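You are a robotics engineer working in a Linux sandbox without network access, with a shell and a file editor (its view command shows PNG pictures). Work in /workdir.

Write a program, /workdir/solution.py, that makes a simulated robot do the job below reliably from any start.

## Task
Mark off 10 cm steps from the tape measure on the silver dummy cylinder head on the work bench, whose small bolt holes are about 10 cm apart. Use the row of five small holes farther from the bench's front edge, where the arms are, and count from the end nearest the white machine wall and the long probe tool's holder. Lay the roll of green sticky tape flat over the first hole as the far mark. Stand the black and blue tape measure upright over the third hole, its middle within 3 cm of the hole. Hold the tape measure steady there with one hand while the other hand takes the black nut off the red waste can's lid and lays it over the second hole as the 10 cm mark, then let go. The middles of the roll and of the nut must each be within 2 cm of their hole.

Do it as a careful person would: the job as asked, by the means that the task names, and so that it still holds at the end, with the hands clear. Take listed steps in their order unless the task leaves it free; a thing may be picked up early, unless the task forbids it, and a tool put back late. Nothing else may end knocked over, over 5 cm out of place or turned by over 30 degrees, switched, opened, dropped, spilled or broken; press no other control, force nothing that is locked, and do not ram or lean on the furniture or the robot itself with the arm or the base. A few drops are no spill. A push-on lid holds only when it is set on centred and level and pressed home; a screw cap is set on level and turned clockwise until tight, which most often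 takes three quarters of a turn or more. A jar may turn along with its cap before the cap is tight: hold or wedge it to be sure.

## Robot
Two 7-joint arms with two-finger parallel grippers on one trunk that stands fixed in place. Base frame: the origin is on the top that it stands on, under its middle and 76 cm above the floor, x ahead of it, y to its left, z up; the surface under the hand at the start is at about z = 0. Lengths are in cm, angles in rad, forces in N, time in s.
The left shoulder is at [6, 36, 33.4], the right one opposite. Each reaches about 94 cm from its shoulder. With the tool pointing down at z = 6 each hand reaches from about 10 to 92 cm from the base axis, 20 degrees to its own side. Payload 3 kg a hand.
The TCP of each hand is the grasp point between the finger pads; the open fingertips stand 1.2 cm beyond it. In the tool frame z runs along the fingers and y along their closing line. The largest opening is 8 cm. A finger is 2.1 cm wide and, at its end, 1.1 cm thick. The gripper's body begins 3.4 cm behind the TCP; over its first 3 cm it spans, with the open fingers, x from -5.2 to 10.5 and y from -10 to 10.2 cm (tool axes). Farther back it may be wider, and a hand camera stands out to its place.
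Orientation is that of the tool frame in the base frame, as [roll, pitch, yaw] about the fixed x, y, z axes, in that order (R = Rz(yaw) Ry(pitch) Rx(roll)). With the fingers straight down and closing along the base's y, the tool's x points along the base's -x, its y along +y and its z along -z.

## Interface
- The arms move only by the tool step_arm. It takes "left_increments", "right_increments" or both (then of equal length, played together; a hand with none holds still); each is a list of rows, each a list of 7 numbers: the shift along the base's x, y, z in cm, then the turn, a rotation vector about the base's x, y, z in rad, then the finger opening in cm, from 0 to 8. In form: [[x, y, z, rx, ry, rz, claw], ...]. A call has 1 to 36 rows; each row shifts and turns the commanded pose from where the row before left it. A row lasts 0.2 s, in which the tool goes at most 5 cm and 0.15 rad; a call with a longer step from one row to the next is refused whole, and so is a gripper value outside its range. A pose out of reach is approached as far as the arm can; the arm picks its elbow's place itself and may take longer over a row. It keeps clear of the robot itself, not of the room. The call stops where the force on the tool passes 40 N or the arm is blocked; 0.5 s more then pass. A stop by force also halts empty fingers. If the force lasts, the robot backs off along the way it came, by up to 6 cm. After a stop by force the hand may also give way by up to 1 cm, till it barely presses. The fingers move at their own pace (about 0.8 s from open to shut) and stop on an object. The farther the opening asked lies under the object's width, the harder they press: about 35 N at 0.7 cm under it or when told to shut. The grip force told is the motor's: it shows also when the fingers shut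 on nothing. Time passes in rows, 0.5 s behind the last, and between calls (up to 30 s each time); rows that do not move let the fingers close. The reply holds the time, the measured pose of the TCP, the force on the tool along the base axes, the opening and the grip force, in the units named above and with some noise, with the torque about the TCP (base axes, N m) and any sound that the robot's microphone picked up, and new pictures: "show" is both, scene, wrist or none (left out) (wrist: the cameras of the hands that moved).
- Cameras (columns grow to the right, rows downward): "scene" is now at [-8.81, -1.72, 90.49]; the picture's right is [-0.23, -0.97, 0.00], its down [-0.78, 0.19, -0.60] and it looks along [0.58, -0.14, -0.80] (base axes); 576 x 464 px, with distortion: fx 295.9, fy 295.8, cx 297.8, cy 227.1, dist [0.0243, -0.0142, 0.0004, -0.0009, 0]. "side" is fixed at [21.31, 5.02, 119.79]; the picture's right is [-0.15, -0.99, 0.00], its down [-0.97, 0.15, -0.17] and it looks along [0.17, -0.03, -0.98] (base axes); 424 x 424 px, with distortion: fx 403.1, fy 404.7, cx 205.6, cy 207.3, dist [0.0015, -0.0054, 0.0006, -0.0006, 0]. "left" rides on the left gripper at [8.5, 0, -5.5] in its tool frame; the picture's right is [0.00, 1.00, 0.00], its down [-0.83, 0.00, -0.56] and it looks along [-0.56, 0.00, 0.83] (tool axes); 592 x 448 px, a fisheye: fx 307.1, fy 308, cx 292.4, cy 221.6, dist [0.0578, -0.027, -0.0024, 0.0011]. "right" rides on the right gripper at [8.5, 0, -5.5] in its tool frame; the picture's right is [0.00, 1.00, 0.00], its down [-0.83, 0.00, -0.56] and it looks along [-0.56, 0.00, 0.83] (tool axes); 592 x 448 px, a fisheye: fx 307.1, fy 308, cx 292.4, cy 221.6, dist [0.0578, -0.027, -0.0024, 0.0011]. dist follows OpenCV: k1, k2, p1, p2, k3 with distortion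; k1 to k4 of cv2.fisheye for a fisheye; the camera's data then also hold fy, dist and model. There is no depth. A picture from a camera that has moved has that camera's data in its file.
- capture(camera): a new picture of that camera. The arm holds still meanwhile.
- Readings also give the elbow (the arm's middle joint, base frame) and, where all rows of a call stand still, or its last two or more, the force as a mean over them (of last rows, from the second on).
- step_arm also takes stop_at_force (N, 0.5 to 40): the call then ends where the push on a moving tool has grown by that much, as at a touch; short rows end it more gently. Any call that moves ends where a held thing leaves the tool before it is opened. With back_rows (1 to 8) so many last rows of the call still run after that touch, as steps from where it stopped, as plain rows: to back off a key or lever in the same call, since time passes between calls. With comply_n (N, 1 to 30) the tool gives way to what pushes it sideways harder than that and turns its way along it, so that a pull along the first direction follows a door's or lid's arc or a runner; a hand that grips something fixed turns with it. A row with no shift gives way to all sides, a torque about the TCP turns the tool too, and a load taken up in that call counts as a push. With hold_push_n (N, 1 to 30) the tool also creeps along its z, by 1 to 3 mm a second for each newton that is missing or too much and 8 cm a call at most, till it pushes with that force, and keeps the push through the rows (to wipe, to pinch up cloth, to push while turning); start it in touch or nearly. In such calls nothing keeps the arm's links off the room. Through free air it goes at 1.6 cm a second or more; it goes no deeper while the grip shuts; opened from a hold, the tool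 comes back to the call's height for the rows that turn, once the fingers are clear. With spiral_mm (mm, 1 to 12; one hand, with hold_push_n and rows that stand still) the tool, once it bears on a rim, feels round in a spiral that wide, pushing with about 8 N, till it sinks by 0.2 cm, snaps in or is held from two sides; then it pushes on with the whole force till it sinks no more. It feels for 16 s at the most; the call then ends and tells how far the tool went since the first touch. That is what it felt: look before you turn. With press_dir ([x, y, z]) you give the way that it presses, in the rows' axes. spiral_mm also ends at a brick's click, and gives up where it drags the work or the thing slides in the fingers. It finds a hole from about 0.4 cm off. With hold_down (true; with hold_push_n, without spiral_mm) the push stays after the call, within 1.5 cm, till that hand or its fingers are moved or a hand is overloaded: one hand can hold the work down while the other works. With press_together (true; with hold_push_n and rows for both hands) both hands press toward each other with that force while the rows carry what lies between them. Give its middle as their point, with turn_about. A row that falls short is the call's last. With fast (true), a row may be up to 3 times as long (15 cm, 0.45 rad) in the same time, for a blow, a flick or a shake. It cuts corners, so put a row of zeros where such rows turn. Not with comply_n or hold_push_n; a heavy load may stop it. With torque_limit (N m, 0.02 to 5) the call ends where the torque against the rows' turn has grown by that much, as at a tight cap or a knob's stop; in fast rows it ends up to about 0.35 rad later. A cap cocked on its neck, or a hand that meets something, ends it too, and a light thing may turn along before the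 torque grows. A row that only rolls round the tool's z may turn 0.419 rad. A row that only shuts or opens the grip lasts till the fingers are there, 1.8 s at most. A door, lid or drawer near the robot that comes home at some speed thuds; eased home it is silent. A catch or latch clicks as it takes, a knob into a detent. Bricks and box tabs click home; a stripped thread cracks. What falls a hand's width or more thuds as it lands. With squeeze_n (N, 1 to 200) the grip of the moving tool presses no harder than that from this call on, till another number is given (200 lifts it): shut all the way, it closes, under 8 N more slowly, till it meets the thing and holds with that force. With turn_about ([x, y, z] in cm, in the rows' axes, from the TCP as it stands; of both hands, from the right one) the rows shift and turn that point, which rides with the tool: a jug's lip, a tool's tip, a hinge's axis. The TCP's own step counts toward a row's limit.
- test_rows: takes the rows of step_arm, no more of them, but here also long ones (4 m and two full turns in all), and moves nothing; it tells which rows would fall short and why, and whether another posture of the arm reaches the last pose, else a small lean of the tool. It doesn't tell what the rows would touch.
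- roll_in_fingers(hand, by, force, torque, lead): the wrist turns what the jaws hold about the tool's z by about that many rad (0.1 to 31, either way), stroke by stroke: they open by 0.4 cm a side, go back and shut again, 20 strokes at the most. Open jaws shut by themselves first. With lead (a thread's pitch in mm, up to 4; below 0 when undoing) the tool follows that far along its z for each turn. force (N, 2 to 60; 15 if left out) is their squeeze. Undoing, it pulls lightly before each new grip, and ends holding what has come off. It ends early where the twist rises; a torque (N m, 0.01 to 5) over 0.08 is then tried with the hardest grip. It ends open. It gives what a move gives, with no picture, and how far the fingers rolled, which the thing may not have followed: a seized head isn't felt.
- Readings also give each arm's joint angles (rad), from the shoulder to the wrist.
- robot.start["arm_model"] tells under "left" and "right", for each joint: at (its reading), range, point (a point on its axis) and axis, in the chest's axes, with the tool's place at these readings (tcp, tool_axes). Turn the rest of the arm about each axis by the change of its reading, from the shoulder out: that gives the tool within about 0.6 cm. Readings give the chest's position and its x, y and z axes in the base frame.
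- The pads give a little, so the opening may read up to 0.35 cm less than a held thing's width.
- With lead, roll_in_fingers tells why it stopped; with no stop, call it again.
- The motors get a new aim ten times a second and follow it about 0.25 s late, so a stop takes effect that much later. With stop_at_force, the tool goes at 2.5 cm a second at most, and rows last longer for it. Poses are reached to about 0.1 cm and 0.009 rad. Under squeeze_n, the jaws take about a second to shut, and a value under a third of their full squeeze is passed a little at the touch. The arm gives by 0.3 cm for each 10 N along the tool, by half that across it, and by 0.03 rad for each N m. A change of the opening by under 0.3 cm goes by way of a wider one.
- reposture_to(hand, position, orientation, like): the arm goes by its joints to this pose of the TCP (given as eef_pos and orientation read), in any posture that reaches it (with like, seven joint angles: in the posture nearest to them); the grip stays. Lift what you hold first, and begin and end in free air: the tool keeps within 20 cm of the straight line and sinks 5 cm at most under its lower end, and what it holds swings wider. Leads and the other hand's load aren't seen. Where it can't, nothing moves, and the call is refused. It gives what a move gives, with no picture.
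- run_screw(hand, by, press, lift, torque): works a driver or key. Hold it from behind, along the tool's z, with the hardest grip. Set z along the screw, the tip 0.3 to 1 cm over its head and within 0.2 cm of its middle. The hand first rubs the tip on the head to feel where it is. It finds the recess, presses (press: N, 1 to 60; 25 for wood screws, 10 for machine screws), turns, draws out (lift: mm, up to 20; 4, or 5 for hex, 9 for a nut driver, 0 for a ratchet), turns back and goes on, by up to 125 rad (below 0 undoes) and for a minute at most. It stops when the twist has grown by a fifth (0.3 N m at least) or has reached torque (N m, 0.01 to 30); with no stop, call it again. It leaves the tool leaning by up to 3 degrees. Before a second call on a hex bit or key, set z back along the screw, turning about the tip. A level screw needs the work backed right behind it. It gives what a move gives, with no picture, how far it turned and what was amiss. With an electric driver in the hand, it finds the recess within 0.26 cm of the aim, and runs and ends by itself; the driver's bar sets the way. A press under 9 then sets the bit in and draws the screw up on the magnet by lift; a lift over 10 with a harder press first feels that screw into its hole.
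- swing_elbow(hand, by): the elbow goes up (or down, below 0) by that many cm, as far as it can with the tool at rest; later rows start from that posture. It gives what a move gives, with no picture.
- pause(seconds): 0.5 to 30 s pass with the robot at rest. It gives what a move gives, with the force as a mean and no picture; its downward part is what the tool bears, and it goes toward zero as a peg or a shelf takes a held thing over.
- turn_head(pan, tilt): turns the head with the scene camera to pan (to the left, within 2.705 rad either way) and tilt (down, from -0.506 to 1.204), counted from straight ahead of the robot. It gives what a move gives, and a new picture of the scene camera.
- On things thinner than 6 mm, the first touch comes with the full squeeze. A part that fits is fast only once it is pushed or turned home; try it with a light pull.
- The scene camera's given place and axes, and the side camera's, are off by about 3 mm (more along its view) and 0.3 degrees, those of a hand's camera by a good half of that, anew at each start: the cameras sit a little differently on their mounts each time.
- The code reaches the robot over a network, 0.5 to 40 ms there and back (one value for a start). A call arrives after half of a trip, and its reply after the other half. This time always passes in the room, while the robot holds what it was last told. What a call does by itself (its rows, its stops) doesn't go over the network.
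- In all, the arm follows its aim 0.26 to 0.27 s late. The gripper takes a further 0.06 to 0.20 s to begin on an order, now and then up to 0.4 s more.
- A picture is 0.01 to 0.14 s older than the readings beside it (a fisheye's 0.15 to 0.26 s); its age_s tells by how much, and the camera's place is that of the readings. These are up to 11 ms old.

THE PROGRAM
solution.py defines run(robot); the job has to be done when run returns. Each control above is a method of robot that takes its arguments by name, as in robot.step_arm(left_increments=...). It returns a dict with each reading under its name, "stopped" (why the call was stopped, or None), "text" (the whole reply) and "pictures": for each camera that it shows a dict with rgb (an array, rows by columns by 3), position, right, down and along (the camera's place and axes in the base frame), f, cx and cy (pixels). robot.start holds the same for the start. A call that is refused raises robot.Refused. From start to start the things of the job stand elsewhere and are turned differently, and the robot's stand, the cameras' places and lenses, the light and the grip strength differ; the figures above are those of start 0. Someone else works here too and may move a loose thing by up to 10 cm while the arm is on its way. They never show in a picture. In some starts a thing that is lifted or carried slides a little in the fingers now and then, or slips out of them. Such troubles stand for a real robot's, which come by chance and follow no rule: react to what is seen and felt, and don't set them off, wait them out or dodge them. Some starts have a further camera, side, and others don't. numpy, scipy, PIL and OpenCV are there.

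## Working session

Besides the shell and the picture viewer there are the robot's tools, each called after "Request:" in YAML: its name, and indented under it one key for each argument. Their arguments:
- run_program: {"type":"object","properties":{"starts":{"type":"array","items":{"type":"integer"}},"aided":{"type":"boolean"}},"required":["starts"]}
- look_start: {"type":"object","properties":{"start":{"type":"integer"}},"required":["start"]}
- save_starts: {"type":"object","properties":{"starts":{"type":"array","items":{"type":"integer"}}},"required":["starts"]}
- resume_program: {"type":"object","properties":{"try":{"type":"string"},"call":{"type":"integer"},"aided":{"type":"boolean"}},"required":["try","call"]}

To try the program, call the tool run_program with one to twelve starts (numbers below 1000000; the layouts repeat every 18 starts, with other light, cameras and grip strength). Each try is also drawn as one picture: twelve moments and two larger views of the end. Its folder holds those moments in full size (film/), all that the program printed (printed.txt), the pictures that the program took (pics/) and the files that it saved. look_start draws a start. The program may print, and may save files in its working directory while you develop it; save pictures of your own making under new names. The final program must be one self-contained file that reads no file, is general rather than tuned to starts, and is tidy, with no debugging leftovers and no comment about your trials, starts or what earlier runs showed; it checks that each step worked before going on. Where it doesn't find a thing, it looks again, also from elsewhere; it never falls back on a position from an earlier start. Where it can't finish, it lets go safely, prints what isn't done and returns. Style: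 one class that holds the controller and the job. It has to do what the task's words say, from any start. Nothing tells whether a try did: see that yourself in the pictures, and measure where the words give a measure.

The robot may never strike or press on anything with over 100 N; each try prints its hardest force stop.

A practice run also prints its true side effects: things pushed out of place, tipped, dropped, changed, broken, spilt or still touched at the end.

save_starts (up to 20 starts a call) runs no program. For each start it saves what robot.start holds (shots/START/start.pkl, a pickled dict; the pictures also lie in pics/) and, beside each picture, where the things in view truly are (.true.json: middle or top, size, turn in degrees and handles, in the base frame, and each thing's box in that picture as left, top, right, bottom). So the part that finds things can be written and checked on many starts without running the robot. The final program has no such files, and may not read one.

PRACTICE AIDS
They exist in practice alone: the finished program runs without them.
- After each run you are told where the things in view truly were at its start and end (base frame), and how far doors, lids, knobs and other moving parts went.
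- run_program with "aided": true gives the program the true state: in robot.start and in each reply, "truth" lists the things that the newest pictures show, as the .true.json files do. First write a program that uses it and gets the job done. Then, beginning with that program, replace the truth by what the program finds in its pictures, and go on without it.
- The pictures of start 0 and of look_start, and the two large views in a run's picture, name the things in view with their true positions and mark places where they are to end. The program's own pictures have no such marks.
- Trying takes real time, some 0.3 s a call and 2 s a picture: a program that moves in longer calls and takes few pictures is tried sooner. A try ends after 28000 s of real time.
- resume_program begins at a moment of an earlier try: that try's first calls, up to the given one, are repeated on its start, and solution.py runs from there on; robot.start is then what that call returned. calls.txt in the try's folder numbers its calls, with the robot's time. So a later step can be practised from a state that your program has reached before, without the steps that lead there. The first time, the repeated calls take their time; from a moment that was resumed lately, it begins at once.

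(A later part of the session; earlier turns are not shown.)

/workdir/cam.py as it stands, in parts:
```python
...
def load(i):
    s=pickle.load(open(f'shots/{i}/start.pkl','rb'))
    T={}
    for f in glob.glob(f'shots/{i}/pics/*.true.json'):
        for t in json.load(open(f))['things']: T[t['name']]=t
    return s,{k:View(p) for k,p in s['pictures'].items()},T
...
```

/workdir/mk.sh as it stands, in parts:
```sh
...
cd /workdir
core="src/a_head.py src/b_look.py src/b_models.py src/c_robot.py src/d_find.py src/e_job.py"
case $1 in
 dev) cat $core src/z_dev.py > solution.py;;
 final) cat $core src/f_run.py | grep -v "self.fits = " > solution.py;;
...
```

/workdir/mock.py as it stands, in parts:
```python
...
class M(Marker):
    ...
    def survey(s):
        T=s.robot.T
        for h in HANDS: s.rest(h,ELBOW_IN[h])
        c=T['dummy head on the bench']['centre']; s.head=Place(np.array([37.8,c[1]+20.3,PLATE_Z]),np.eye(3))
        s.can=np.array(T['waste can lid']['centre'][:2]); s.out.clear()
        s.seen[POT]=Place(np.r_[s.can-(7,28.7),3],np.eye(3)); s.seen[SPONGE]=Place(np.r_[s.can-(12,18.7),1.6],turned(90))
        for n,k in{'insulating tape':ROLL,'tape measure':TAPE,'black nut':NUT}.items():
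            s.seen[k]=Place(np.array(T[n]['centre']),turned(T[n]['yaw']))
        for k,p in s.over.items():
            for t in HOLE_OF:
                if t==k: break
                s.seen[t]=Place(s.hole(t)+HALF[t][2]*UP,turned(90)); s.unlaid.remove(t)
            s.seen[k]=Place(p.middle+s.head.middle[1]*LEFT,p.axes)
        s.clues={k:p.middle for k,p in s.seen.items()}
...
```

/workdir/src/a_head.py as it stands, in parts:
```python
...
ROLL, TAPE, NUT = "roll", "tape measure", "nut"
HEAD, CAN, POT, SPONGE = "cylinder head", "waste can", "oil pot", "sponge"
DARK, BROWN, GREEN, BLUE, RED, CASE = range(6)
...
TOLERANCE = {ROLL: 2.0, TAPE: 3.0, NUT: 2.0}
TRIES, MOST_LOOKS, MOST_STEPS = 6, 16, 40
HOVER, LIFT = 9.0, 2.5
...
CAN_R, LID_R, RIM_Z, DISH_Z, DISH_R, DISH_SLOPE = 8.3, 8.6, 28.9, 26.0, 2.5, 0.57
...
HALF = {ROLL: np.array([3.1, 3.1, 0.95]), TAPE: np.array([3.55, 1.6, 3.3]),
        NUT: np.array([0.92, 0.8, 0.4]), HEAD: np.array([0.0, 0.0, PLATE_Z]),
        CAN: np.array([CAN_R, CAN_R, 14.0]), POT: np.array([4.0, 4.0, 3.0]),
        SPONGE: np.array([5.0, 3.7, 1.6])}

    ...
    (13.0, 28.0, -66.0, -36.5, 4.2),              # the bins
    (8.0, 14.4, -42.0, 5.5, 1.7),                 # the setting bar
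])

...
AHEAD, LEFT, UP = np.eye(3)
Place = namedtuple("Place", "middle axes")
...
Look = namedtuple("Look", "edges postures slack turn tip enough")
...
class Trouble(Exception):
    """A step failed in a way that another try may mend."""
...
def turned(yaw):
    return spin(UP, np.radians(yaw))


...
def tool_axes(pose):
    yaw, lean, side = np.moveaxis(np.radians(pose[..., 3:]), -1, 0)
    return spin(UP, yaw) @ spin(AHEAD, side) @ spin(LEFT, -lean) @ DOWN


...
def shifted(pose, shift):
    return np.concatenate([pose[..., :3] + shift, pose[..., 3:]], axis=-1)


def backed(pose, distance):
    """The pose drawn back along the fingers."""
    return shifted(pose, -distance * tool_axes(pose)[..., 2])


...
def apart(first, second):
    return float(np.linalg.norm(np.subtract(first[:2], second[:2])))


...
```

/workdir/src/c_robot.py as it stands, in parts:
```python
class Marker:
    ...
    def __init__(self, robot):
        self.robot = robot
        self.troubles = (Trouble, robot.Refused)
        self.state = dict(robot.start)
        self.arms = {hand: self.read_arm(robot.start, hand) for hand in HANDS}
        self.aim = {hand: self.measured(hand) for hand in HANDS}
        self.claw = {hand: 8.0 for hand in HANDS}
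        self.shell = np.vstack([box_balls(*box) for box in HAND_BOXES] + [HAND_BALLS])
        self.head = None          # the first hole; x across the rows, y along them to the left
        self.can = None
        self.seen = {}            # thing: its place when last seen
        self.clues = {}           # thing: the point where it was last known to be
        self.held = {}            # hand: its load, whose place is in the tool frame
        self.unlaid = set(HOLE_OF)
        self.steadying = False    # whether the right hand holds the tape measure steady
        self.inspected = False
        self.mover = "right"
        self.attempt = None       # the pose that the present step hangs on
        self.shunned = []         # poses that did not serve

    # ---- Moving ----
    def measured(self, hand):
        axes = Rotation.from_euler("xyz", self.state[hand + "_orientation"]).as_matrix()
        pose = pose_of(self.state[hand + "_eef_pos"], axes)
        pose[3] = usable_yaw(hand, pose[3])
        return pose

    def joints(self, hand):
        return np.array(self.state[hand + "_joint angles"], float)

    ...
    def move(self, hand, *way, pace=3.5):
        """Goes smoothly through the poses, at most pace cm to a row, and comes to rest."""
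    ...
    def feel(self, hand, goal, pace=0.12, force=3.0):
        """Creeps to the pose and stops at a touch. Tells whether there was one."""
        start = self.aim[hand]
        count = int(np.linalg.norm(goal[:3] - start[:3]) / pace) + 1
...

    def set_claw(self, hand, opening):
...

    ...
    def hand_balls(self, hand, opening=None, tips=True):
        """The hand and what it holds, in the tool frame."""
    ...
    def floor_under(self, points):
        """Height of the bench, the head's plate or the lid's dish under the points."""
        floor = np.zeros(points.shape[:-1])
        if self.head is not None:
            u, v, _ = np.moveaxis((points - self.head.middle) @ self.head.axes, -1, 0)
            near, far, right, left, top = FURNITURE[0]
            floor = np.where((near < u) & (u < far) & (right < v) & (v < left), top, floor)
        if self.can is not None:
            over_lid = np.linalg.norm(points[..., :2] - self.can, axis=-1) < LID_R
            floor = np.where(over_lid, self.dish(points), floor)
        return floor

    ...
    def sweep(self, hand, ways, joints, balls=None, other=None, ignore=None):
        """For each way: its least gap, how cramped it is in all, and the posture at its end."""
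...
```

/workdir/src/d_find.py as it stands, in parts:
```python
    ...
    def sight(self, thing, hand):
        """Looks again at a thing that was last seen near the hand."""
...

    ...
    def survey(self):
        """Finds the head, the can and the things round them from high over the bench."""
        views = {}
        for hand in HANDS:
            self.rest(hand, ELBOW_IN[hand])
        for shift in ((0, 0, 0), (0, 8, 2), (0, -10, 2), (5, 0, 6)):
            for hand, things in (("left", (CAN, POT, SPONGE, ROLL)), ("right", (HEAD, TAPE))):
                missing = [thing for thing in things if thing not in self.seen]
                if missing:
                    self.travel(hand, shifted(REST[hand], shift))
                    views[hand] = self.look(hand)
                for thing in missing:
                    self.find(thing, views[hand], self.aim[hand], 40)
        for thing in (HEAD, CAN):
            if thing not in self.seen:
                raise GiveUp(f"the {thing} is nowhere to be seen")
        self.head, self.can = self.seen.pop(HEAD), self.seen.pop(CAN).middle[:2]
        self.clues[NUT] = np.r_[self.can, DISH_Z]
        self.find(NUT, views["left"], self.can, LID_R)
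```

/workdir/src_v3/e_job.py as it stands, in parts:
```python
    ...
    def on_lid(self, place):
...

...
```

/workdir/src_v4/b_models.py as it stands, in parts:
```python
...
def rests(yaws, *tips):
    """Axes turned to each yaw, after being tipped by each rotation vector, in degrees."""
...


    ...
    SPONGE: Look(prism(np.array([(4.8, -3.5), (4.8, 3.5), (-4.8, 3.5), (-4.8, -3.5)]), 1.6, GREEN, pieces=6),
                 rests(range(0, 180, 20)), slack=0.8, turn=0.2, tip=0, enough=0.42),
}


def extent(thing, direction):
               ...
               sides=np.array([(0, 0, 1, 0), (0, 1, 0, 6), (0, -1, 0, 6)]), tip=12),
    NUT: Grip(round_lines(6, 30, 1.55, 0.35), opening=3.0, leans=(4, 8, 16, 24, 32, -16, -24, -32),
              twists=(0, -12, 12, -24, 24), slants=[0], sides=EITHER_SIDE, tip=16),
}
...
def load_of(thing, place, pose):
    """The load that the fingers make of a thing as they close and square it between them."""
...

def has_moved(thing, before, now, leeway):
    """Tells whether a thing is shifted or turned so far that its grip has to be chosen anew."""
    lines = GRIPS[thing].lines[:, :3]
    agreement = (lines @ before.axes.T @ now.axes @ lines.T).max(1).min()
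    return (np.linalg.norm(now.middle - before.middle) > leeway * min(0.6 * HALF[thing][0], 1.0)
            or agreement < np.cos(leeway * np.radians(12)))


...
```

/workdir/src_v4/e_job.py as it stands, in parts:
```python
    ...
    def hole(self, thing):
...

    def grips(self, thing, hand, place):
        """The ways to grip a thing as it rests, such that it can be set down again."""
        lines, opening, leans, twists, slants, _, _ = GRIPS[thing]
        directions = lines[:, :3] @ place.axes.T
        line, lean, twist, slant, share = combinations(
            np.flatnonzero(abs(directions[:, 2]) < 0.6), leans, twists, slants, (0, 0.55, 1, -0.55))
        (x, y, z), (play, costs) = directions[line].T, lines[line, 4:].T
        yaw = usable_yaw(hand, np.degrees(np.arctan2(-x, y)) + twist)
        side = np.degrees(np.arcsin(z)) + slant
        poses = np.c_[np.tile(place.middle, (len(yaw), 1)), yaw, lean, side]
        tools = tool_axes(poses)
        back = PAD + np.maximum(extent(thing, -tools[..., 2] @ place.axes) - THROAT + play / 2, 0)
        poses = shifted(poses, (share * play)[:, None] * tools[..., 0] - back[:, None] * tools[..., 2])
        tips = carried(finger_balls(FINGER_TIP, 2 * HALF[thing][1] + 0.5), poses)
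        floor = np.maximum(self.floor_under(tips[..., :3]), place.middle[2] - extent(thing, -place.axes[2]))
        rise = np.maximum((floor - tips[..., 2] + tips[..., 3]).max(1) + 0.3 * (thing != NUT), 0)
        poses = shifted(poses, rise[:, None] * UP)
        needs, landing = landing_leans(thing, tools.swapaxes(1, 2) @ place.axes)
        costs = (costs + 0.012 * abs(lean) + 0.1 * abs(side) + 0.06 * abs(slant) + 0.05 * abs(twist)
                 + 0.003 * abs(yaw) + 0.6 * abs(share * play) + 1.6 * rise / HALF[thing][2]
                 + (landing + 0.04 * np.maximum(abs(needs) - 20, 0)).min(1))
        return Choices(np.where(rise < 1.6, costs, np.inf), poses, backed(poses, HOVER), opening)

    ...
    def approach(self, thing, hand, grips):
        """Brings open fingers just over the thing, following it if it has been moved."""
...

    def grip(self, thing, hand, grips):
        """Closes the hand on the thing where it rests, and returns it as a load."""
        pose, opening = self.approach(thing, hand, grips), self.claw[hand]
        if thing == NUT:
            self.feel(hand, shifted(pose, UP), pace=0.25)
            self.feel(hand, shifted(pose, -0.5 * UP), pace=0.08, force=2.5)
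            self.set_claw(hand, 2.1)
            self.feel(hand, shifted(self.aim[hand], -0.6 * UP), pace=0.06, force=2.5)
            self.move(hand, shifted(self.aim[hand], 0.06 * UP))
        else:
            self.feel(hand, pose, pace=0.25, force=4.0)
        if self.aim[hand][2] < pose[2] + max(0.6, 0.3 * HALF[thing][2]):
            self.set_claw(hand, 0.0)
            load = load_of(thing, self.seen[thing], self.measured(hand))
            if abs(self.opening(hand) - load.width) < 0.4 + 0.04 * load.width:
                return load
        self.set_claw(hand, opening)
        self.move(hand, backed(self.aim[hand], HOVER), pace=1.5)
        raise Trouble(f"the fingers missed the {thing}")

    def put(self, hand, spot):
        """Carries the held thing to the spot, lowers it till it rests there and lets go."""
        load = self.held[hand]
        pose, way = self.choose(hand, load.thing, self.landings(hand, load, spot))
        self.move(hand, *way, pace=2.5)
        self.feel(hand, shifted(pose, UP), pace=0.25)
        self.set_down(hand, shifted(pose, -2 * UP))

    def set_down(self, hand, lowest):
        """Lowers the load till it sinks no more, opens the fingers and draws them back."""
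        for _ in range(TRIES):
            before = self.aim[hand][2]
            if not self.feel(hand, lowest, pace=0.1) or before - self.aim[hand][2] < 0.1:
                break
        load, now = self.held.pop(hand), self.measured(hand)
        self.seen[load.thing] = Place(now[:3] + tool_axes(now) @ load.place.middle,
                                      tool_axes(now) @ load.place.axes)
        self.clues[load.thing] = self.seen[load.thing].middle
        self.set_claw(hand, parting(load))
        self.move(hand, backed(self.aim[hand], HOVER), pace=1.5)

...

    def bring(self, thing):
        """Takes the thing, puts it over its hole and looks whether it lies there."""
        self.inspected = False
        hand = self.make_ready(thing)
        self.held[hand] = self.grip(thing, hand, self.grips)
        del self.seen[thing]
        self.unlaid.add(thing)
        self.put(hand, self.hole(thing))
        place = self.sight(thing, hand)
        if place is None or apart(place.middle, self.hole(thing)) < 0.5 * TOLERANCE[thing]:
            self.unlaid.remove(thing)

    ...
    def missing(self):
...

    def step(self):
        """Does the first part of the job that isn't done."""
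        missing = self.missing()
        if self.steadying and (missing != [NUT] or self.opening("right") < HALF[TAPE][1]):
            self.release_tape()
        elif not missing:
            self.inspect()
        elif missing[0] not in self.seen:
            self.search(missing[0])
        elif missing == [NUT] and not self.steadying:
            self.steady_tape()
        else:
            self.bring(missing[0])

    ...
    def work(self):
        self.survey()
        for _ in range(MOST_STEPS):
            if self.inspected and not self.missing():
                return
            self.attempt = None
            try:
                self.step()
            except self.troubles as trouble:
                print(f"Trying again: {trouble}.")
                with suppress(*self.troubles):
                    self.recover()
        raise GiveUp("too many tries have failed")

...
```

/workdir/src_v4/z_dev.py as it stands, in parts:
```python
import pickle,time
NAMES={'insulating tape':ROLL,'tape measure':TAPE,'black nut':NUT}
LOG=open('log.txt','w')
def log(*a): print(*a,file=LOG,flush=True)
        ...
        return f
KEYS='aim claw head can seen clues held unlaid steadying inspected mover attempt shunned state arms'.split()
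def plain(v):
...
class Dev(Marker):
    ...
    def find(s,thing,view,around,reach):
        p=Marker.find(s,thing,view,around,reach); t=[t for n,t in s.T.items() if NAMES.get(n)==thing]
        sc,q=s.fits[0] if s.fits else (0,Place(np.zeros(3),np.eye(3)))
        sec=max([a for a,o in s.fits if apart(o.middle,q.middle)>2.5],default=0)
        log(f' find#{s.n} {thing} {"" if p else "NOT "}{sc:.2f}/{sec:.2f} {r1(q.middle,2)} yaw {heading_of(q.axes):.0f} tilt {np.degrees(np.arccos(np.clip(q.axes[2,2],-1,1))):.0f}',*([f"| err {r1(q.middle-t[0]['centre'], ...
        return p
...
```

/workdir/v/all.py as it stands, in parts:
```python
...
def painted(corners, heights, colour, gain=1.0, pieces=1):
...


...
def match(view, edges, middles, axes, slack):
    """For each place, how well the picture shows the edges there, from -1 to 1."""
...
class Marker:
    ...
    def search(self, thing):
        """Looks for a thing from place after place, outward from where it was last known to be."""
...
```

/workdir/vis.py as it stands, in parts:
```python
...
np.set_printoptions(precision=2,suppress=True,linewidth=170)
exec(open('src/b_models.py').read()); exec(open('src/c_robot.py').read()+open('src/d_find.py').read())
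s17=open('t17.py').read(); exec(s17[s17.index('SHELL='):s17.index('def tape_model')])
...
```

```bash
cd /workdir && grep -h -B3 "left the tool" runs/010_start*/log.txt runs/014_start2*/log.txt | grep -v "^--" | sed -e 's/ q \[[^]]*\]//' -e 's/; the commanded pose is now the measured one//' | cut -c1-260; grep -v "^  t" runs/014_start24/log.txt | sed -n '/FUMBLE nut/,$p' | head -30 | cut -c1-200
```

```text
  t58.8 right [45.82, 14.37, 1.48, 95.32, -0.06, 0.03] w8.02 F[0.6, -0.3, -0.2]  
  t60.3 right [45.82, 14.36, 1.47, 95.32, -0.06, 0.03] w6.03 F[-1.2, -0.1, -0.2]  
 choose right roll [37.45, -11.19, 12.87, 0.04, -0.06, 0.0] [[46.0, 14.0, 4.0, 95.0], [49.0, 14.0, 11.0, 69.0], [46.0, -1.0, 17.0, 13.0], [38.0, -14.0, 17.0, 10.0], [37.0, -11.0, 15.0, 0.0]]
  t80.7 right [48.88, 12.72, 11.13, 63.98, 0.29, 0.03] w0.0 F[-1.1, -0.4, 0.3] stopped in row 16 (right hand): the held thing left the tool 
  t118.9 right [56.37, 13.71, 1.76, -4.49, 9.68, 0.09] w8.0 F[-0.8, -0.2, 0.0]  
  t120.4 right [56.38, 13.75, 1.91, -4.47, 9.8, 0.2] w6.06 F[-0.1, -1.0, 2.4]  
 choose right roll [37.36, -11.19, 13.15, 0.04, 9.02, 0.0] [[56.0, 14.0, 4.0, -4.0], [52.0, 9.0, 13.0, -17.0], [49.0, 3.0, 15.0, -4.0], [39.0, -12.0, 19.0, 7.0], [37.0, -11.0, 16.0, 0.0]]
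  t132.5 right [54.47, 11.3, 8.53, -11.32, 10.31, 0.32] w0.0 F[0.0, 0.9, 1.0] stopped in row 9 (right hand): the held thing left the tool 
  t163.1 right [56.1, 13.48, 1.45, -1.32, 9.91, -0.48] w8.01 F[0.5, -0.6, -0.4]  
  t164.4 right [56.15, 13.47, 1.52, -1.23, 10.08, 0.03] w6.07 F[0.3, 1.3, -0.1]  
 choose right roll [37.26, -11.19, 12.81, 0.04, 9.09, 0.0] [[56.0, 14.0, 4.0, -1.0], [54.0, 11.0, 9.0, -4.0], [49.0, 4.0, 14.0, -6.0], [40.0, -10.0, 18.0, -2.0], [37.0, -11.0, 15.0, 0.0]]
  t177.0 right [52.5, 9.38, 9.62, -4.51, 9.91, -0.03] w0.0 F[-0.3, 0.1, -0.5] stopped in row 12 (right hand): the held thing left the tool 
  t205.7 right [53.95, 9.18, 1.44, -0.21, 0.11, 0.09] w8.0 F[1.2, -0.3, -0.5]  
  t207.3 right [53.95, 9.18, 1.42, -0.21, 0.11, 0.09] w6.02 F[-0.2, 0.6, -0.3]  
 choose right roll [37.48, -11.19, 12.66, 0.04, -0.47, 0.0] [[54.0, 9.0, 4.0, -0.0], [50.0, 7.0, 12.0, -17.0], [45.0, -1.0, 17.0, -12.0], [40.0, -13.0, 18.0, -8.0], [37.0, -11.0, 15.0, 0.0]]
  t219.1 right [50.17, 6.81, 11.43, -16.82, 0.11, 0.21] w0.0 F[0.6, 0.0, 0.3] stopped in row 12 (right hand): the held thing left the tool 
  t397.7 left [45.91, 31.71, 27.51, -52.78, 4.01, 0.32] w2.05 F[-0.3, 0.2, 0.7]  
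  t399.2 left [45.91, 31.71, 27.5, -52.78, 4.01, 0.32] w1.57 F[0.1, -0.5, -0.5]  
 choose left nut [37.5, -20.45, 12.9, -89.96, 3.97, -0.0] [[46.0, 32.0, 30.0, -53.0], [43.0, 31.0, 35.0, -91.0], [47.0, 8.0, 30.0, -82.0], [40.0, -17.0, 26.0, -88.0], [37.0, -20.0, 15.0, -90.0]]
  t417.0 left [46.47, 6.59, 29.44, -82.19, 4.01, 0.03] w0.0 F[-0.7, -1.0, 1.2] stopped in row 34 (left hand): the held thing left the tool ['heard: thud']
  t119.4 left [59.79, -1.14, 1.77, 7.53, 29.79, 0.18] w6.12 F[0.0, 0.8, -0.2]  
 not in reach left hand would fall short: row 4, 5, 6 (row 4: the arm would meet the robot's body; short by 9.9 cm and 1.449 rad; another posture of the arm reaches the last pose)
 choose left roll [37.96, -11.22, 14.08, 29.91, 8.13, 0.0] [[60.0, -1.0, 4.0, 7.0], [53.0, -0.0, 12.0, 13.0], [48.0, -3.0, 17.0, 22.0], [45.0, -8.0, 19.0, 33.0], [38.0, -11.0, 17.0, 30.0]]
  t147.8 left [53.11, 0.01, 11.93, 12.74, 29.91, 0.08] w0.0 F[-0.1, 0.6, 0.6] stopped in row 13 (left hand): the held thing left the tool 
  t364.2 left [48.12, 28.67, 27.7, -70.39, 4.07, 0.03] w2.07 F[-0.8, 0.5, 0.1]  
  t365.8 left [48.13, 28.67, 27.73, -70.39, 4.07, 0.03] w1.55 F[-0.6, 0.7, 0.8]  
 choose left nut [37.63, -20.61, 13.13, -90.09, 4.07, -0.0] [[48.0, 29.0, 30.0, -70.0], [49.0, 26.0, 34.0, -78.0], [48.0, 0.0, 36.0, -72.0], [38.0, -17.0, 29.0, -94.0], [38.0, -21.0, 16.0, -90.0]]
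  t386.2 left [37.74, -18.55, 24.0, -92.59, 3.61, -0.32] w0.01 F[0.6, 0.3, -1.7] stopped in row 8 (left hand): the held thing left the tool ['heard: thud']
  t142.4 right [51.13, 13.49, 1.61, -3.14, -10.2, 0.09] w7.98 F[0.4, 0.5, 1.3] M[-0.04, -0.03, -0.03]  
  t144.0 right [51.13, 13.49, 1.61, -3.14, -10.2, 0.09] w5.96 F[-0.2, 0.2, 0.6] M[0.0, 0.01, 0.0]  
 choose right roll [37.88, -1.62, 13.01, -0.08, -10.2, -0.0] [[51.0, 14.0, 4.0, -3.0], [50.0, 12.0, 11.0, -12.0], [50.0, 10.0, 14.0, -10.0], [47.0, 6.0, 18.0, -7.0], [45.0, 3.0, 18.0, -7.0], [38.0, -2.0, 16.0, -0.0]]
  t163.6 right [50.14, 9.64, 13.86, -10.04, -10.31, 0.2] w0.0 F[0.1, -0.8, 1.1] M[-0.02, -0.02, 0.02] stopped in row 14 (right hand): the held thing left the tool 
  t196.2 right [49.71, 12.24, 1.53, -4.2, -10.08, -0.09] w7.99 F[-0.2, 0.0, -0.1] M[0.01, 0.01, -0.04]  
  t197.8 right [49.72, 12.23, 1.55, -4.2, -9.97, -0.09] w5.94 F[0.1, -0.2, 0.2] M[-0.02, -0.01, -0.01]  
 choose right roll [37.56, -1.62, 12.95, -0.08, -9.97, -0.0] [[50.0, 12.0, 4.0, -4.0], [51.0, 8.0, 14.0, 0.0], [50.0, 8.0, 15.0, 3.0], [47.0, 6.0, 16.0, -1.0], [43.0, 2.0, 18.0, 2.0], [38.0, -2.0, 15.0, -0.0]]
  t216.0 right [51.16, 7.81, 13.35, -0.11, -9.68, 0.09] w0.0 F[-0.4, -0.2, 1.0] M[0.02, -0.01, 0.01] stopped in row 12 (right hand): the held thing left the tool 
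  t601.1 left [48.75, -10.4, 3.12, -181.98, 24.12, 0.19] w2.11 F[0.1, 0.1, 0.7] M[-0.02, 0.0, 0.03]  
  t602.5 left [48.75, -10.4, 3.13, -181.98, 24.12, 0.19] w1.78 F[0.0, 0.5, 0.6] M[0.02, 0.0, 0.04]  
 choose left nut [37.66, -16.79, 13.02, -90.04, 16.07, -0.0] [[49.0, -10.0, 6.0, -182.0], [52.0, -12.0, 13.0, -165.0], [51.0, -13.0, 13.0, -156.0], [49.0, -16.0, 14.0, -122.0], [46.0, -17.0, 16.0, -105.0], [38.0, -17.0, 16.0, -90.0]]
  t619.1 left [51.29, -12.44, 13.0, -161.3, 23.09, 0.19] w0.0 F[-0.8, -1.0, -0.2] M[0.02, -0.03, -0.01] stopped in row 13 (left hand): the held thing left the tool 
FUMBLE nut [49.2, -10.0, 16.6, -88.0]
TROUBLE the nut slipped out of the left hand
STEP call 136 t 565.6 missing ['nut'] steady True cpu 293
 choose left nut [49.57, -13.29, 12.02, -120.0, 6.0, 0.0] [[49.0, -14.0, 23.0, -89.0], [49.0, -14.0, 20.0, -95.0], [49.0, -14.0, 18.0, -102.0], [49.0, -14.0, 16.0, -108.0], [49.0, -13.0, 14.0, -114.0]
 find#24 nut 0.74/0.25 [48.94, -10.28, 1.96] yaw 34 tilt 0 | err [-0.06, 0.02, -0.04] yaw -87.0 tilt 0
STEP call 140 t 572.0 missing ['nut'] steady True cpu 295
 choose left nut [48.97, -10.28, 3.01, -182.15, 24.0, 0.0] [[50.0, -13.0, 12.0, -120.0], [50.0, -13.0, 12.0, -132.0], [51.0, -12.0, 12.0, -145.0], [51.0, -12.0, 12.0, -157.0], [52.0, -11.0, 11.0, -170
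 find#25 nut 0.80/0.26 [48.9, -10.27, 1.96] yaw 29 tilt 0 | err [-0.1, 0.03, -0.04] yaw -87.0 tilt 0
 find#26 nut 0.67/0.36 [48.95, -10.28, 1.96] yaw 30 tilt 0 | err [-0.05, 0.02, -0.04] yaw -87.0 tilt 0
 choose left nut [37.66, -16.79, 13.02, -90.04, 16.07, -0.0] [[49.0, -10.0, 6.0, -182.0], [52.0, -12.0, 13.0, -165.0], [51.0, -13.0, 13.0, -156.0], [49.0, -16.0, 14.0, -122.0], [46.0, -17.0, 16.0, -10
TROUBLE the nut slipped out of the left hand
STEP call 157 t 622.1 missing ['nut'] steady True cpu 314
 choose left nut [52.44, -12.02, 12.02, -160.0, 6.0, 0.0] [[54.0, -12.0, 19.0, -161.0], [54.0, -12.0, 19.0, -161.0], [53.0, -12.0, 19.0, -161.0], [53.0, -12.0, 19.0, -160.0], [52.0, -12.0, 19.0, -160.
 find#27 nut 0.90/0.31 [50.32, -11.36, 1.44] yaw 10 tilt 0 | err [-0.38, -0.06, -0.56] yaw -51.0 tilt 0
STEP call 161 t 628.0 missing ['nut'] steady True cpu 316
TROUBLE there is no room for a hand at the nut
STEP call 162 t 633.2 missing ['nut'] steady True cpu 317
 choose left nut [51.47, -10.94, 12.02, -160.0, 6.0, 0.0] [[53.0, -12.0, 18.0, -160.0], [53.0, -12.0, 17.0, -160.0], [52.0, -11.0, 16.0, -160.0], [52.0, -11.0, 14.0, -160.0], [52.0, -11.0, 13.0, -160.
 find#28 nut 0.89/0.31 [50.38, -11.41, 1.48] yaw 70 tilt 0 | err [-0.32, -0.11, -0.52] yaw -51.0 tilt 0
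STEP call 165 t 636.8 missing ['nut'] steady True cpu 320
TROUBLE there is no room for a hand at the nut
STEP call 166 t 642.6 missing ['nut'] steady True cpu 320
 choose left nut [51.53, -10.99, 12.02, -160.0, 6.0, 0.0] [[52.0, -11.0, 18.0, -160.0], [52.0, -11.0, 17.0, -160.0], [52.0, -11.0, 16.0, -160.0], [52.0, -11.0, 14.0, -160.0], [52.0, -11.0, 13.0, -160.
 find#29 nut 0.89/0.31 [50.46, -11.35, 1.59] yaw 9 tilt 0 | err [-0.24, -0.05, -0.41] yaw -51.0 tilt 0
STEP call 169 t 646.3 missing ['nut'] steady True cpu 323
TROUBLE there is no room for a hand at the nut
STEP call 170 t 652.3 missing ['nut'] steady True cpu 324
 choose left nut [51.61, -10.93, 12.02, -160.0, 6.0, 0.0] [[52.0, -11.0, 18.0, -160.0], [52.0, -11.0, 17.0, -160.0], [52.0, -11.0, 16.0, -160.0], [52.0, -11.0, 14.0, -160.0], [52.0, -11.0, 13.0, -160.
 find#30 nut 0.89/0.32 [50.37, -11.38, 1.44] yaw 10 tilt 0 | err [-0.33, -0.08, -0.56] yaw -51.0 tilt 0
STEP call 173 t 655.9 missing ['nut'] steady True cpu 327
```

```bash
cd /workdir && cat > land.py <<'E'
import re,sys,glob
for d in sys.argv[1:]:
    L=open(d+'/log.txt').read().split('\n'); out=[]
    for i,l in enumerate(L):
        m=re.match(r' choose (\w+) (\w+).*?\[([^]]*)\]',l)
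        if not m: continue
        p=[float(x) for x in m[3].split(',')]
        prev=re.search(r' w([\d.]+) ',L[i-1]) ; 
        if not(prev and 'q [' in L[i-1] and abs(p[0]-37.6)<2.5 and p[2]<17.5 and float(prev[1]) not in(0,) and p[4]<17 or 0): continue
        zs=[]
        for l2 in L[i+1:i+9]:
            m2=re.match(r'  t[\d.]+ \w+ \[([^]]*)\] w([\d.]+)',l2)
            if not m2: break
            if 'changed by' in l2: zs.append((float(m2[1].split(',')[2]),m2[2]))
        f=[l2 for l2 in L[i+1:i+14] if l2.startswith(' find')][:1]
        if zs: out.append(f"{m[2]} w{prev[1]} dz {[round(z-p[2],2) for z,w in zs]} w{zs[0][1]} "+(str([round(float(a)-b,1) for a,b in zip(re.search(r'\[([^]]*)\]',f[0])[1].split(',')[:2],p)]) if f else ''))
    print(d[5:],' | '.join(out))
E
python3 land.py runs/010* runs/014*; sed -n '1,200p' runs/013_start19/log.txt | grep -n -B4 -A3 "changed by" | cut -c1-150 | tail -30
```

```text
010_start18 roll w6.09 dz [0.01, 0.01] w6.09 [-0.0, 0.2] | tape w3.2 dz [0.55, 0.59] w3.2 [-0.2, -0.1] | nut w1.56 dz [2.35, 0.17, 0.17] w1.56 [0.2, 0.3]
010_start19 roll w5.93 dz [0.56, 0.56] w5.92 [-0.1, 0.2] | tape w3.19 dz [0.03, 0.03] w3.19 [0.0, 0.1] | nut w1.57 dz [-0.04, -0.04] w1.57 [-0.0, -0.0]
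010_start20 tape w3.21 dz [0.45, 0.46] w3.21 [0.1, -0.2] | nut w1.54 dz [0.0, 0.0] w1.54 [-0.1, -0.4]
010_start21 roll w5.92 dz [-0.01, -0.01] w5.92 [0.2, 0.1] | tape w3.18 dz [2.48, 2.49] w3.14 [0.2, -0.3] | nut w1.54 dz [0.15, 0.15] w1.54 [-0.1, -0.1]
014_start22 roll w6.11 dz [0.03, 0.03] w6.11 [-0.3, -0.0] | nut w1.77 dz [-0.02, -0.02] w1.76 [-0.2, -0.3]
014_start23 
014_start24 roll w6.09 dz [0.0, 0.0] w6.09 [-0.6, 0.3]
014_start25 roll w6.13 dz [-0.01, -0.01] w6.13 [-0.2, 0.1] | tape w3.19 dz [-0.04, -0.03] w3.19 [-0.2, 0.1] | nut w1.57 dz [0.06, 0.06] w1.57 [-0.1, -0.1]
014_start26 roll w6.08 dz [-0.27, -0.27] w6.08 [-0.0, -0.2] | tape w3.18 dz [-0.3, -0.31] w3.18 [0.2, -0.0]
014_start27 roll w6.06 dz [0.55, 0.55] w6.06 [-0.4, 0.2] | tape w7.15 dz [0.46, 0.48] w7.15 [-0.8, -0.2]
34-  t493.7 right [58.76, -19.34, 16.71, -89.19, 0.23, 0.09] w3.21 F[-0.7, -0.1, -2.4] M[0.0, -0.05, -0.02] q [1.0, 0.3, -0.7, 2.2, 0.3, 0.7, 1.6]  ['
35- choose right tape measure [37.65, -30.5, 16.13, 90.0, 0.11, 0.0] [[59.0, -19.0, 19.0, -89.0], [58.0, -21.0, 18.0, -54.0], [54.0, -27.0, 16.0, 3.0]
36-  t521.0 right [37.63, -30.37, 18.53, 90.22, -0.0, 0.09] w3.21 F[-0.5, 0.3, -2.7] M[0.02, 0.02, 0.0] q [0.8, -0.6, -0.8, 2.9, -0.6, 0.7, -1.0]  ['s
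37-  t522.9 right [37.57, -30.45, 17.0, 90.22, 0.0, 0.03] w3.2 F[0.6, 0.7, -2.8] M[0.03, -0.02, 0.01] q [0.8, -0.5, -0.8, 2.9, -0.6, 0.7, -1.0]  ['sto
38:  t524.0 right [37.6, -30.46, 16.93, 90.22, -0.0, 0.09] w3.2 F[0.5, -0.9, -2.5] M[0.0, 0.01, 0.03] q [0.8, -0.5, -0.8, 2.9, -0.6, 0.7, -1.0] stoppe
39:  t525.0 right [37.64, -30.47, 16.93, 90.22, 0.0, 0.03] w3.2 F[-0.2, 0.7, -2.8] M[0.01, -0.02, -0.04] q [0.8, -0.5, -0.8, 2.9, -0.6, 0.7, -1.0] sto
40-  t526.5 right [37.64, -30.47, 16.92, 90.22, -0.0, 0.09] w6.15 F[0.2, 0.4, 0.7] M[-0.02, 0.02, -0.01] q [0.8, -0.5, -0.8, 2.9, -0.6, 0.7, -1.0]  ['
41-  t529.6 right [37.6, -30.42, 25.77, 90.22, 0.0, 0.03] w6.15 F[0.0, -0.7, -0.1] M[0.0, -0.01, -0.02] q [0.8, -0.8, -0.6, 2.8, -0.5, 1.0, -1.0]  ['s
42- find#6 tape measure 0.75/0.20 [37.74, -30.65, 14.77] yaw 91 tilt 0
```

```bash
cd /workdir && python3 - <<'E'
import json,glob,pickle,numpy as np
seen={}
for i in range(18):
    T={}
    for f in glob.glob(f'shots/{i}/pics/*.true.json'):
        d=json.load(open(f)); d=d['things'] if isinstance(d,dict) else d
        for t in d: T[t['name']]=t
    for r in glob.glob(f'runs/*_start{i}')+glob.glob(f'runs/*_start{i+18}'):
        for f in sorted(glob.glob(r+'/snap*.pkl'))[:4]:
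            for n,t in pickle.load(open(f,'rb')).get('truth',{}).items(): T.setdefault(n,t)
    h=T['dummy head on the bench']['centre'][1]+20.3
    b=T.get('setting bar')
    print(i,round(h,1),b and (b['centre'][0],round(b['centre'][1]-h,1),b['size'],b['yaw']))
    for n,t in T.items(): seen.setdefault(n,[]).append([t['centre'][0],t['centre'][1]-h,t['centre'][2],*t.get('size',[0,0,0])])
for n,v in seen.items():
    v=np.array(v); print(n,len(v),v[:,:3].min(0).round(1),v[:,:3].max(0).round(1),v[0,3:])
E
cat snaps.py mont.py | head -40
```

```text
0 -11.4 (48.0, -16.6, [44.0, 4.0, 1.6], -89.0)
1 -11.4 (50.0, -19.5, [44.0, 4.0, 1.6], -89.0)
2 -1.4 None
3 -6.4 None
4 -1.4 (50.0, -18.4, [44.0, 4.0, 1.6], -89.0)
5 -6.4 None
6 -6.4 (50.0, -21.0, [44.0, 4.0, 1.6], -89.0)
7 -6.4 None
8 -6.4 (50.0, -18.2, [44.0, 4.0, 1.6], -89.0)
9 -6.4 (50.0, -19.5, [44.0, 4.0, 1.6], -89.0)
10 -1.4 (50.0, -19.3, [44.0, 4.0, 1.6], -89.0)
11 -6.4 (50.0, -20.2, [44.0, 4.0, 1.6], -89.0)
12 -1.4 None
13 -6.4 (50.0, -16.6, [44.0, 4.0, 1.6], -89.0)
14 -6.4 (50.0, -20.9, [44.0, 4.0, 1.6], -89.0)
15 -11.4 (50.0, -20.5, [44.0, 4.0, 1.6], -89.0)
16 -6.4 (50.0, -19.3, [44.0, 4.0, 1.6], -89.0)
17 -11.4 (50.0, -19.6, [44.0, 4.0, 1.6], -89.0)
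insulating tape 18 [45.6 10.2  1. ] [59.8 26.7  1. ] [6.2 6.2 1.9]
dummy head on the bench 18 [ 33.  -20.3   8.3] [ 33.  -20.3   8.3] [46.8 23.6  8.8]
tape measure 18 [ 55.2 -33.    3.3] [60.8 -4.5  3.3] [7.2 3.2 6.7]
black nut 18 [46.1 38.4 26.4] [48.1 42.8 26.4] [1.9 1.6 0.8]
waste can lid 18 [45.  39.7 27.5] [47.  44.1 27.5] [0. 0. 0.]
red waste can 18 [45.  40.2 13.7] [47.  44.6 13.7] [21.6 16.6 27.4]
probe tool slide switch 18 [21.8 21.1 25.6] [21.8 21.1 25.6] [0. 0. 0.]
probe tool zero button 18 [21.8 16.7 25.6] [21.8 16.7 25.6] [0. 0. 0.]
multi-probe tool 18 [23.1 29.9 21.4] [23.1 29.9 21.4] [42.4  5.7 15.5]
right seat foot 14 [22.  15.5 13. ] [22.  15.5 13. ] [0. 0. 0.]
steel oil pot 18 [38. 11.  3.] [40.  15.4  3. ] [8.  7.8 6. ]
third probe 18 [22.  29.9  8.5] [22.  29.9  8.5] [0. 0. 0.]
fourth probe 18 [22.  20.3  8.5] [22.  20.3  8.5] [0. 0. 0.]
second probe 13 [22.  39.5  8.5] [22.  39.5  8.5] [0. 0. 0.]
setting bar 13 [ 48.  -21.    0.8] [ 50.  -16.6   0.8] [44.   4.   1.6]
fifth probe 18 [22.  10.7  8.5] [22.  10.7  8.5] [0. 0. 0.]
sponge 18 [33.  21.   1.6] [35.  25.4  1.6] [0. 0. 0.]
silver nut 4 [ 57.  -43.9   0.8] [ 57.  -39.6   0.8] [1.9 1.6 0.8]
head bolt 17 [ 25.  -50.4   7.7] [ 40.  -50.4   7.7] [ 1.9  1.9 14.2]
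blue rag 14 [74.2 -6.8  0.1] [74.2 -6.8  0.1] [0. 0. 0.]
steel dowel 2 [ 65.  -31.9   0.6] [ 65.  -30.5   0.6] [1.  1.  1.2]
left seat foot 7 [22.  44.3 13. ] [22.  44.3 13. ] [0. 0. 0.]
first probe 2 [22.  49.1  8.5] [22.  49.1  8.5] [0. 0. 0.]
import pickle,glob,numpy as np,cv2
from mont import mont
def ld(f): return pickle.load(open(f,'rb'))
def bgr(s): return np.ascontiguousarray(s['pic']['rgb'][...,::-1])
if __name__=='__main__':
    import sys
    fs=sys.argv[3:]
    mont([bgr(ld(f)) for f in fs],sys.argv[1],cols=int(sys.argv[2]),labels=[f[5:].replace('snap','').replace('.pkl','') for f in fs])
import sys, cv2, numpy as np
def mont(files,out,cols=3,scale=1.0,crop=None,labels=None):
    ims=[]
    for i,f in enumerate(files):
        im=cv2.imread(f) if isinstance(f,str) else f
        if crop: im=im[crop[1]:crop[3],crop[0]:crop[2]]
        im=cv2.resize(im,None,fx=scale,fy=scale,interpolation=cv2.INTER_CUBIC if scale>1 else cv2.INTER_AREA).copy()
        if labels: cv2.putText(im,str(labels[i]),(4,16),0,0.55,(0,255,255),2)
        ims.append(im)
    h=max(i.shape[0] for i in ims); w=max(i.shape[1] for i in ims)
    rows=(len(ims)+cols-1)//cols
    M=np.zeros((rows*h,cols*w,3),np.uint8)
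    for k,i in enumerate(ims): M[k//cols*h:k//cols*h+i.shape[0],k%cols*w:k%cols*w+i.shape[1]]=i
    cv2.imwrite(out,M)
```

```bash
cd /workdir && python3 snaps.py v/m.png 3 runs/014_start23/snap001.pkl runs/014_start23/snap002.pkl runs/014_start23/snap005.pkl runs/010_start18/snap002.pkl runs/014_start24/snap027.pkl runs/014_start26/snap019.pkl
```

```text
(no output)
```

View /workdir/v/m.png

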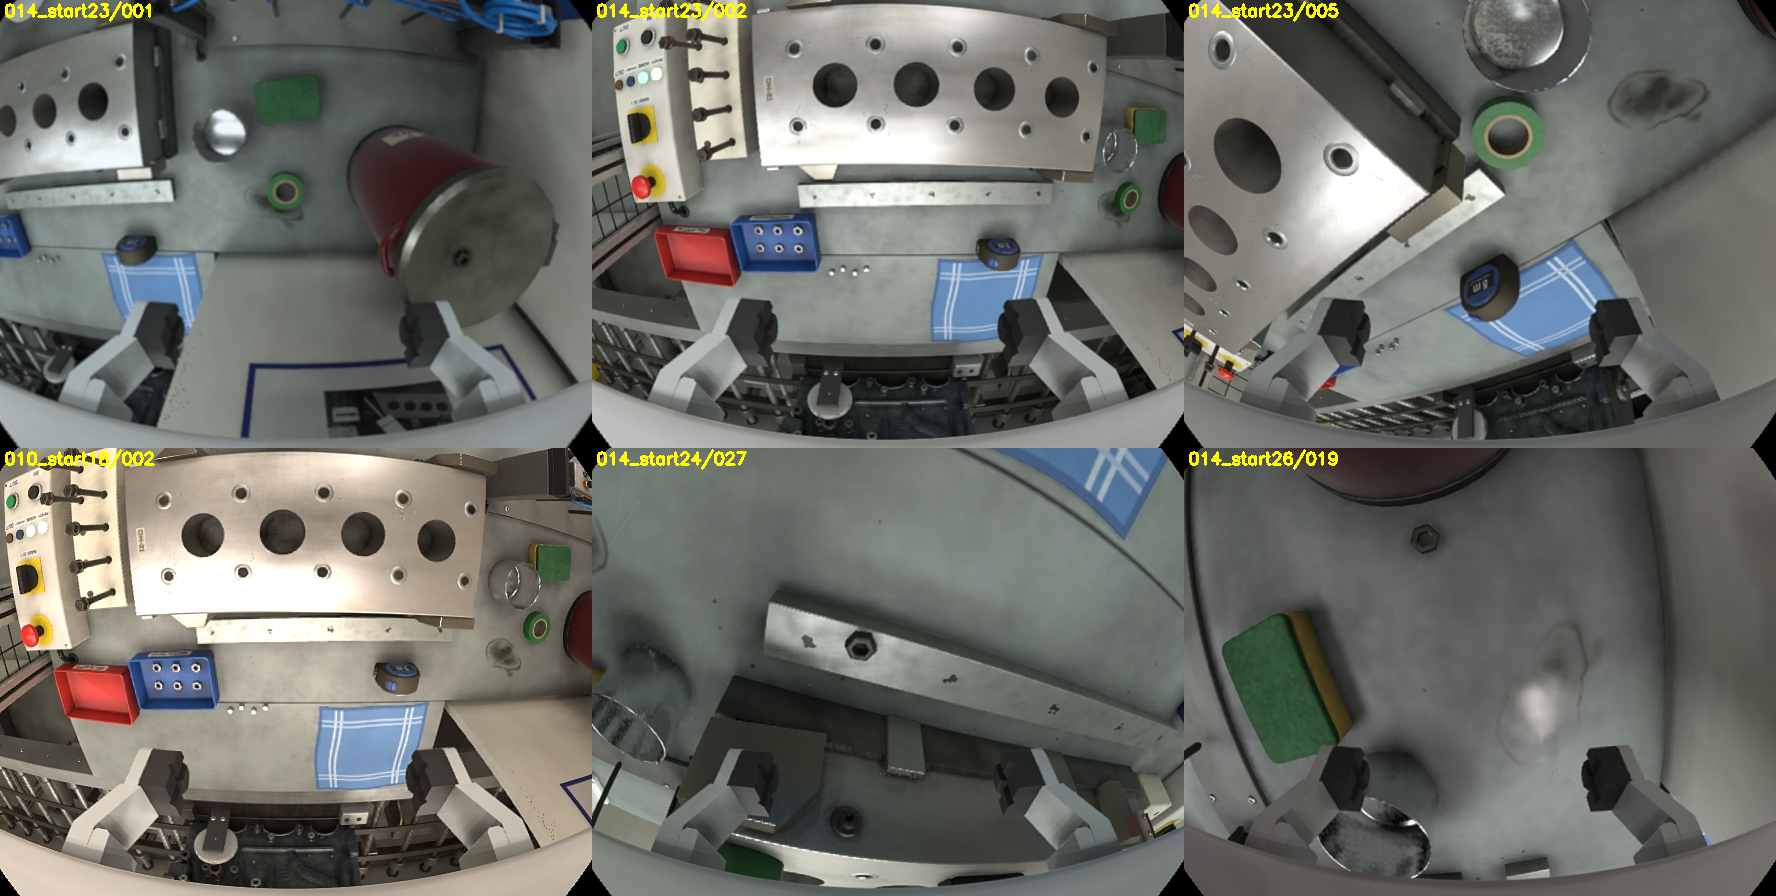

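```bash
cd /workdir && python3 - <<'E'
def sub(p,*pairs):
    s=open(p).read()
    for a,b in pairs:
        assert s.count(a)==1,(p,a,s.count(a))
        s=s.replace(a,b)
    open(p,'w').write(s)
sub('src/a_head.py',
('HEAD, CAN, POT, SPONGE = "cylinder head", "waste can", "oil pot", "sponge"','HEAD, CAN, POT, SPONGE, BAR = "cylinder head", "waste can", "oil pot", "sponge", "setting bar"'),
('SPONGE: np.array([5.0, 3.7, 1.6])}','SPONGE: np.array([5.0, 3.7, 1.6]), BAR: np.array([22.0, 2.0, 0.8])}'),
('    (8.0, 14.4, -42.0, 5.5, 1.7),                 # the setting bar\n',''),
('TRIES, MOST_LOOKS, MOST_STEPS = 6, 16, 40','TRIES, MOST_FAILURES, MOST_LOOKS, MOST_STEPS = 6, 9, 16, 60'))
sub('src/b_models.py',
('''                 rests(range(0, 180, 20)), slack=0.8, turn=0.2, tip=0, enough=0.42),
''','''                 rests(range(0, 180, 20)), slack=0.8, turn=0.2, tip=0, enough=0.42),
    BAR: Look(painted(np.array([(22, -2), (22, 2), (-22, 2), (-22, -2)]), [0.8], DARK, -1, pieces=24),
              rests(range(78, 103, 3)), slack=0.9, turn=0.03, tip=0, enough=0.5),
'''),
('''leans=(4, 8, 16, 24, 32, -16, -24, -32),
              twists=(0, -12, 12, -24, 24)''','''leans=range(-44, 37, 8),
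              twists=(0, -8, 8, -16, 16, -23, 23)'''),
('''def has_moved(''','''def place_of(load, pose):
    tool = tool_axes(pose)
    return Place(pose[:3] + tool @ load.place.middle, tool @ load.place.axes)


def has_moved('''))
sub('src/c_robot.py',
('''        self.mover = "right"
''','''        self.failures = 0         # steps that have failed since a thing was last gripped
        self.mover = "right"
'''),
('''        """Height of the bench, the head's plate or the lid's dish under the points."""
        floor = np.zeros(points.shape[:-1])
''','''        """Height of the surface under the points."""
        floor = np.zeros(points.shape[:-1])
        for thing in {BAR, SPONGE} & set(self.seen):
            middle, axes = self.seen[thing]
            over = (abs((points - middle) @ axes) < HALF[thing])[..., :2].all(-1)
            floor = np.where(over, 2 * HALF[thing][2], floor)
'''))
sub('src/d_find.py',('("right", (HEAD, TAPE))','("right", (HEAD, BAR, TAPE))'))
s=open('src/e_job.py').read()
old=s[s.index("    def grip(self"):s.index("    def put(self")]
new='''    def clasp(self, thing, hand):
        """Shuts the fingers. Returns the thing as a load if they sit squarely on it, else None."""
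        if thing == NUT:
            self.set_claw(hand, 2.1)
            self.feel(hand, shifted(self.aim[hand], -0.8 * UP), pace=0.06, force=2.5)
            self.move(hand, shifted(self.aim[hand], 0.06 * UP))
        self.set_claw(hand, 0.0)
        load = load_of(thing, self.seen[thing], self.measured(hand))
        return load if -0.4 - 0.04 * load.width < self.opening(hand) - load.width < 0.09 * load.width else None

    def deepen(self, hand, load):
        """Slides the nut to the flat middle of the lid, where the fingers get lower, and takes it anew."""
        way = np.array([self.aim[hand], np.r_[self.can, self.aim[hand][2:]]])
        body = self.hand_balls(hand, load.width, tips=False)
        if self.sweep(hand, way[None], self.joints(hand), body, ignore=NUT)[0] < 0.3:
            return load
        self.feel(hand, way[1], pace=0.2, force=5.0)
        self.seen[NUT] = place_of(load, self.measured(hand))
        return self.clasp(NUT, hand)

    def grip(self, thing, hand, grips):
        """Closes the hand on the thing where it rests, and returns it as a load."""
        pose, opening, load = self.approach(thing, hand, grips), self.claw[hand], None
        if thing == NUT:
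            self.feel(hand, shifted(pose, UP), pace=0.25)
            self.feel(hand, shifted(pose, -0.5 * UP), pace=0.08, force=2.5)
        else:
            self.feel(hand, pose, pace=0.25, force=4.0)
        if self.aim[hand][2] < pose[2] + max(0.6, 0.3 * HALF[thing][2]):
            load = self.clasp(thing, hand)
        if load and thing == NUT and self.on_lid(NUT):
            load = self.deepen(hand, load)
        if load is None:
            self.set_claw(hand, opening)
            self.move(hand, backed(self.aim[hand], HOVER), pace=1.5)
            raise Trouble(f"the fingers missed the {thing}")
        self.failures = 0
        return load

'''
sub('src/e_job.py',(old,new),
('''        load, now = self.held.pop(hand), self.measured(hand)
        self.seen[load.thing] = Place(now[:3] + tool_axes(now) @ load.place.middle,
                                      tool_axes(now) @ load.place.axes)
''','''        load = self.held.pop(hand)
        self.seen[load.thing] = place_of(load, self.measured(hand))
'''),
('''    def grips(self, thing''','''    def on_lid(self, thing):
        return self.clues[thing][2] > DISH_Z - 1 and apart(self.clues[thing], self.can) < LID_R

    def grips(self, thing'''),
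('''    def bring(self, thing):
        """Takes the thing, puts it over its hole and looks whether it lies there."""
        self.inspected = False
''','''    def bring(self, thing, offset=0.0):
        """Takes the thing, puts it over its hole or that far beyond, and looks where it lies."""
        self.inspected = False
'''),
('''        self.put(hand, self.hole(thing))
        place = self.sight(thing, hand)
        if place is None or apart(place.middle, self.hole(thing)) < 0.5 * TOLERANCE[thing]:
''','''        self.put(hand, self.hole(thing) + offset * self.head.axes[:, 0])
        place = self.sight(thing, hand)
        if not offset and (place is None or apart(place.middle, self.hole(thing)) < 0.5 * TOLERANCE[thing]):
'''),
('''        missing = self.missing()
        if self.steadying and (missing != [NUT] or self.opening("right") < HALF[TAPE][1]):
''','''        missing = self.missing()
        stranded = missing == [NUT] and self.failures > 2 and not self.on_lid(NUT)
        if self.steadying and (missing != [NUT] or stranded or self.opening("right") < HALF[TAPE][1]):
'''),
('''        elif missing == [NUT] and not self.steadying:
''','''        elif stranded:
            self.bring(NUT, offset=3.0)
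        elif missing == [NUT] and not self.steadying:
'''),
('''                return
            self.attempt = None
''','''                return
            if self.failures > MOST_FAILURES:
                break
            self.attempt = None
'''),
('''                print(f"Trying again: {trouble}.")
''','''                print(f"Trying again: {trouble}.")
                self.failures += 1
'''))
sub('src/z_dev.py',("inspected mover","inspected failures mover"),("'black nut':NUT}","'black nut':NUT,'setting bar':BAR,'waste can lid':CAN,'steel oil pot':POT}"),("""tilt {t[0]['tilt']}\"""","""tilt {t[0].get('tilt')}\""""),("yaw {t[0]['yaw']}","yaw {t[0].get('yaw')}"))
sub('mock.py',("s.seen[POT]=","b=T.get('setting bar',{'centre':[50,c[1]+1,.8]}); s.seen[BAR]=Place(np.array(b['centre']),turned(91)); s.seen[POT]="))
E
cat vis.py | head -50
```

```text
import glob,time,sys
for f in('a_head','b_look'): exec(open(f'src/{f}.py').read())
from snaps import ld,bgr
from mont import mont
np.set_printoptions(precision=2,suppress=True,linewidth=170)
exec(open('src/b_models.py').read()); exec(open('src/c_robot.py').read()+open('src/d_find.py').read())
s17=open('t17.py').read(); exec(s17[s17.index('SHELL='):s17.index('def tape_model')])
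def bare(): m=Marker.__new__(Marker); m.head=m.can=None; m.clutter=[]; m.seen={}; return m
def truth(run):
    T={}
    for n in(1,2): T.update(ld(f'{run}/snap{n:03d}.pkl')['truth'])
    return T
def known(run):
    m=bare(); T=truth(run); m.head=Place(np.array([37.7,T['dummy head on the bench']['centre'][1]+20.3,PLATE_Z]),np.eye(3)); m.can=np.array(T['waste can lid']['centre'][:2]); return m
```

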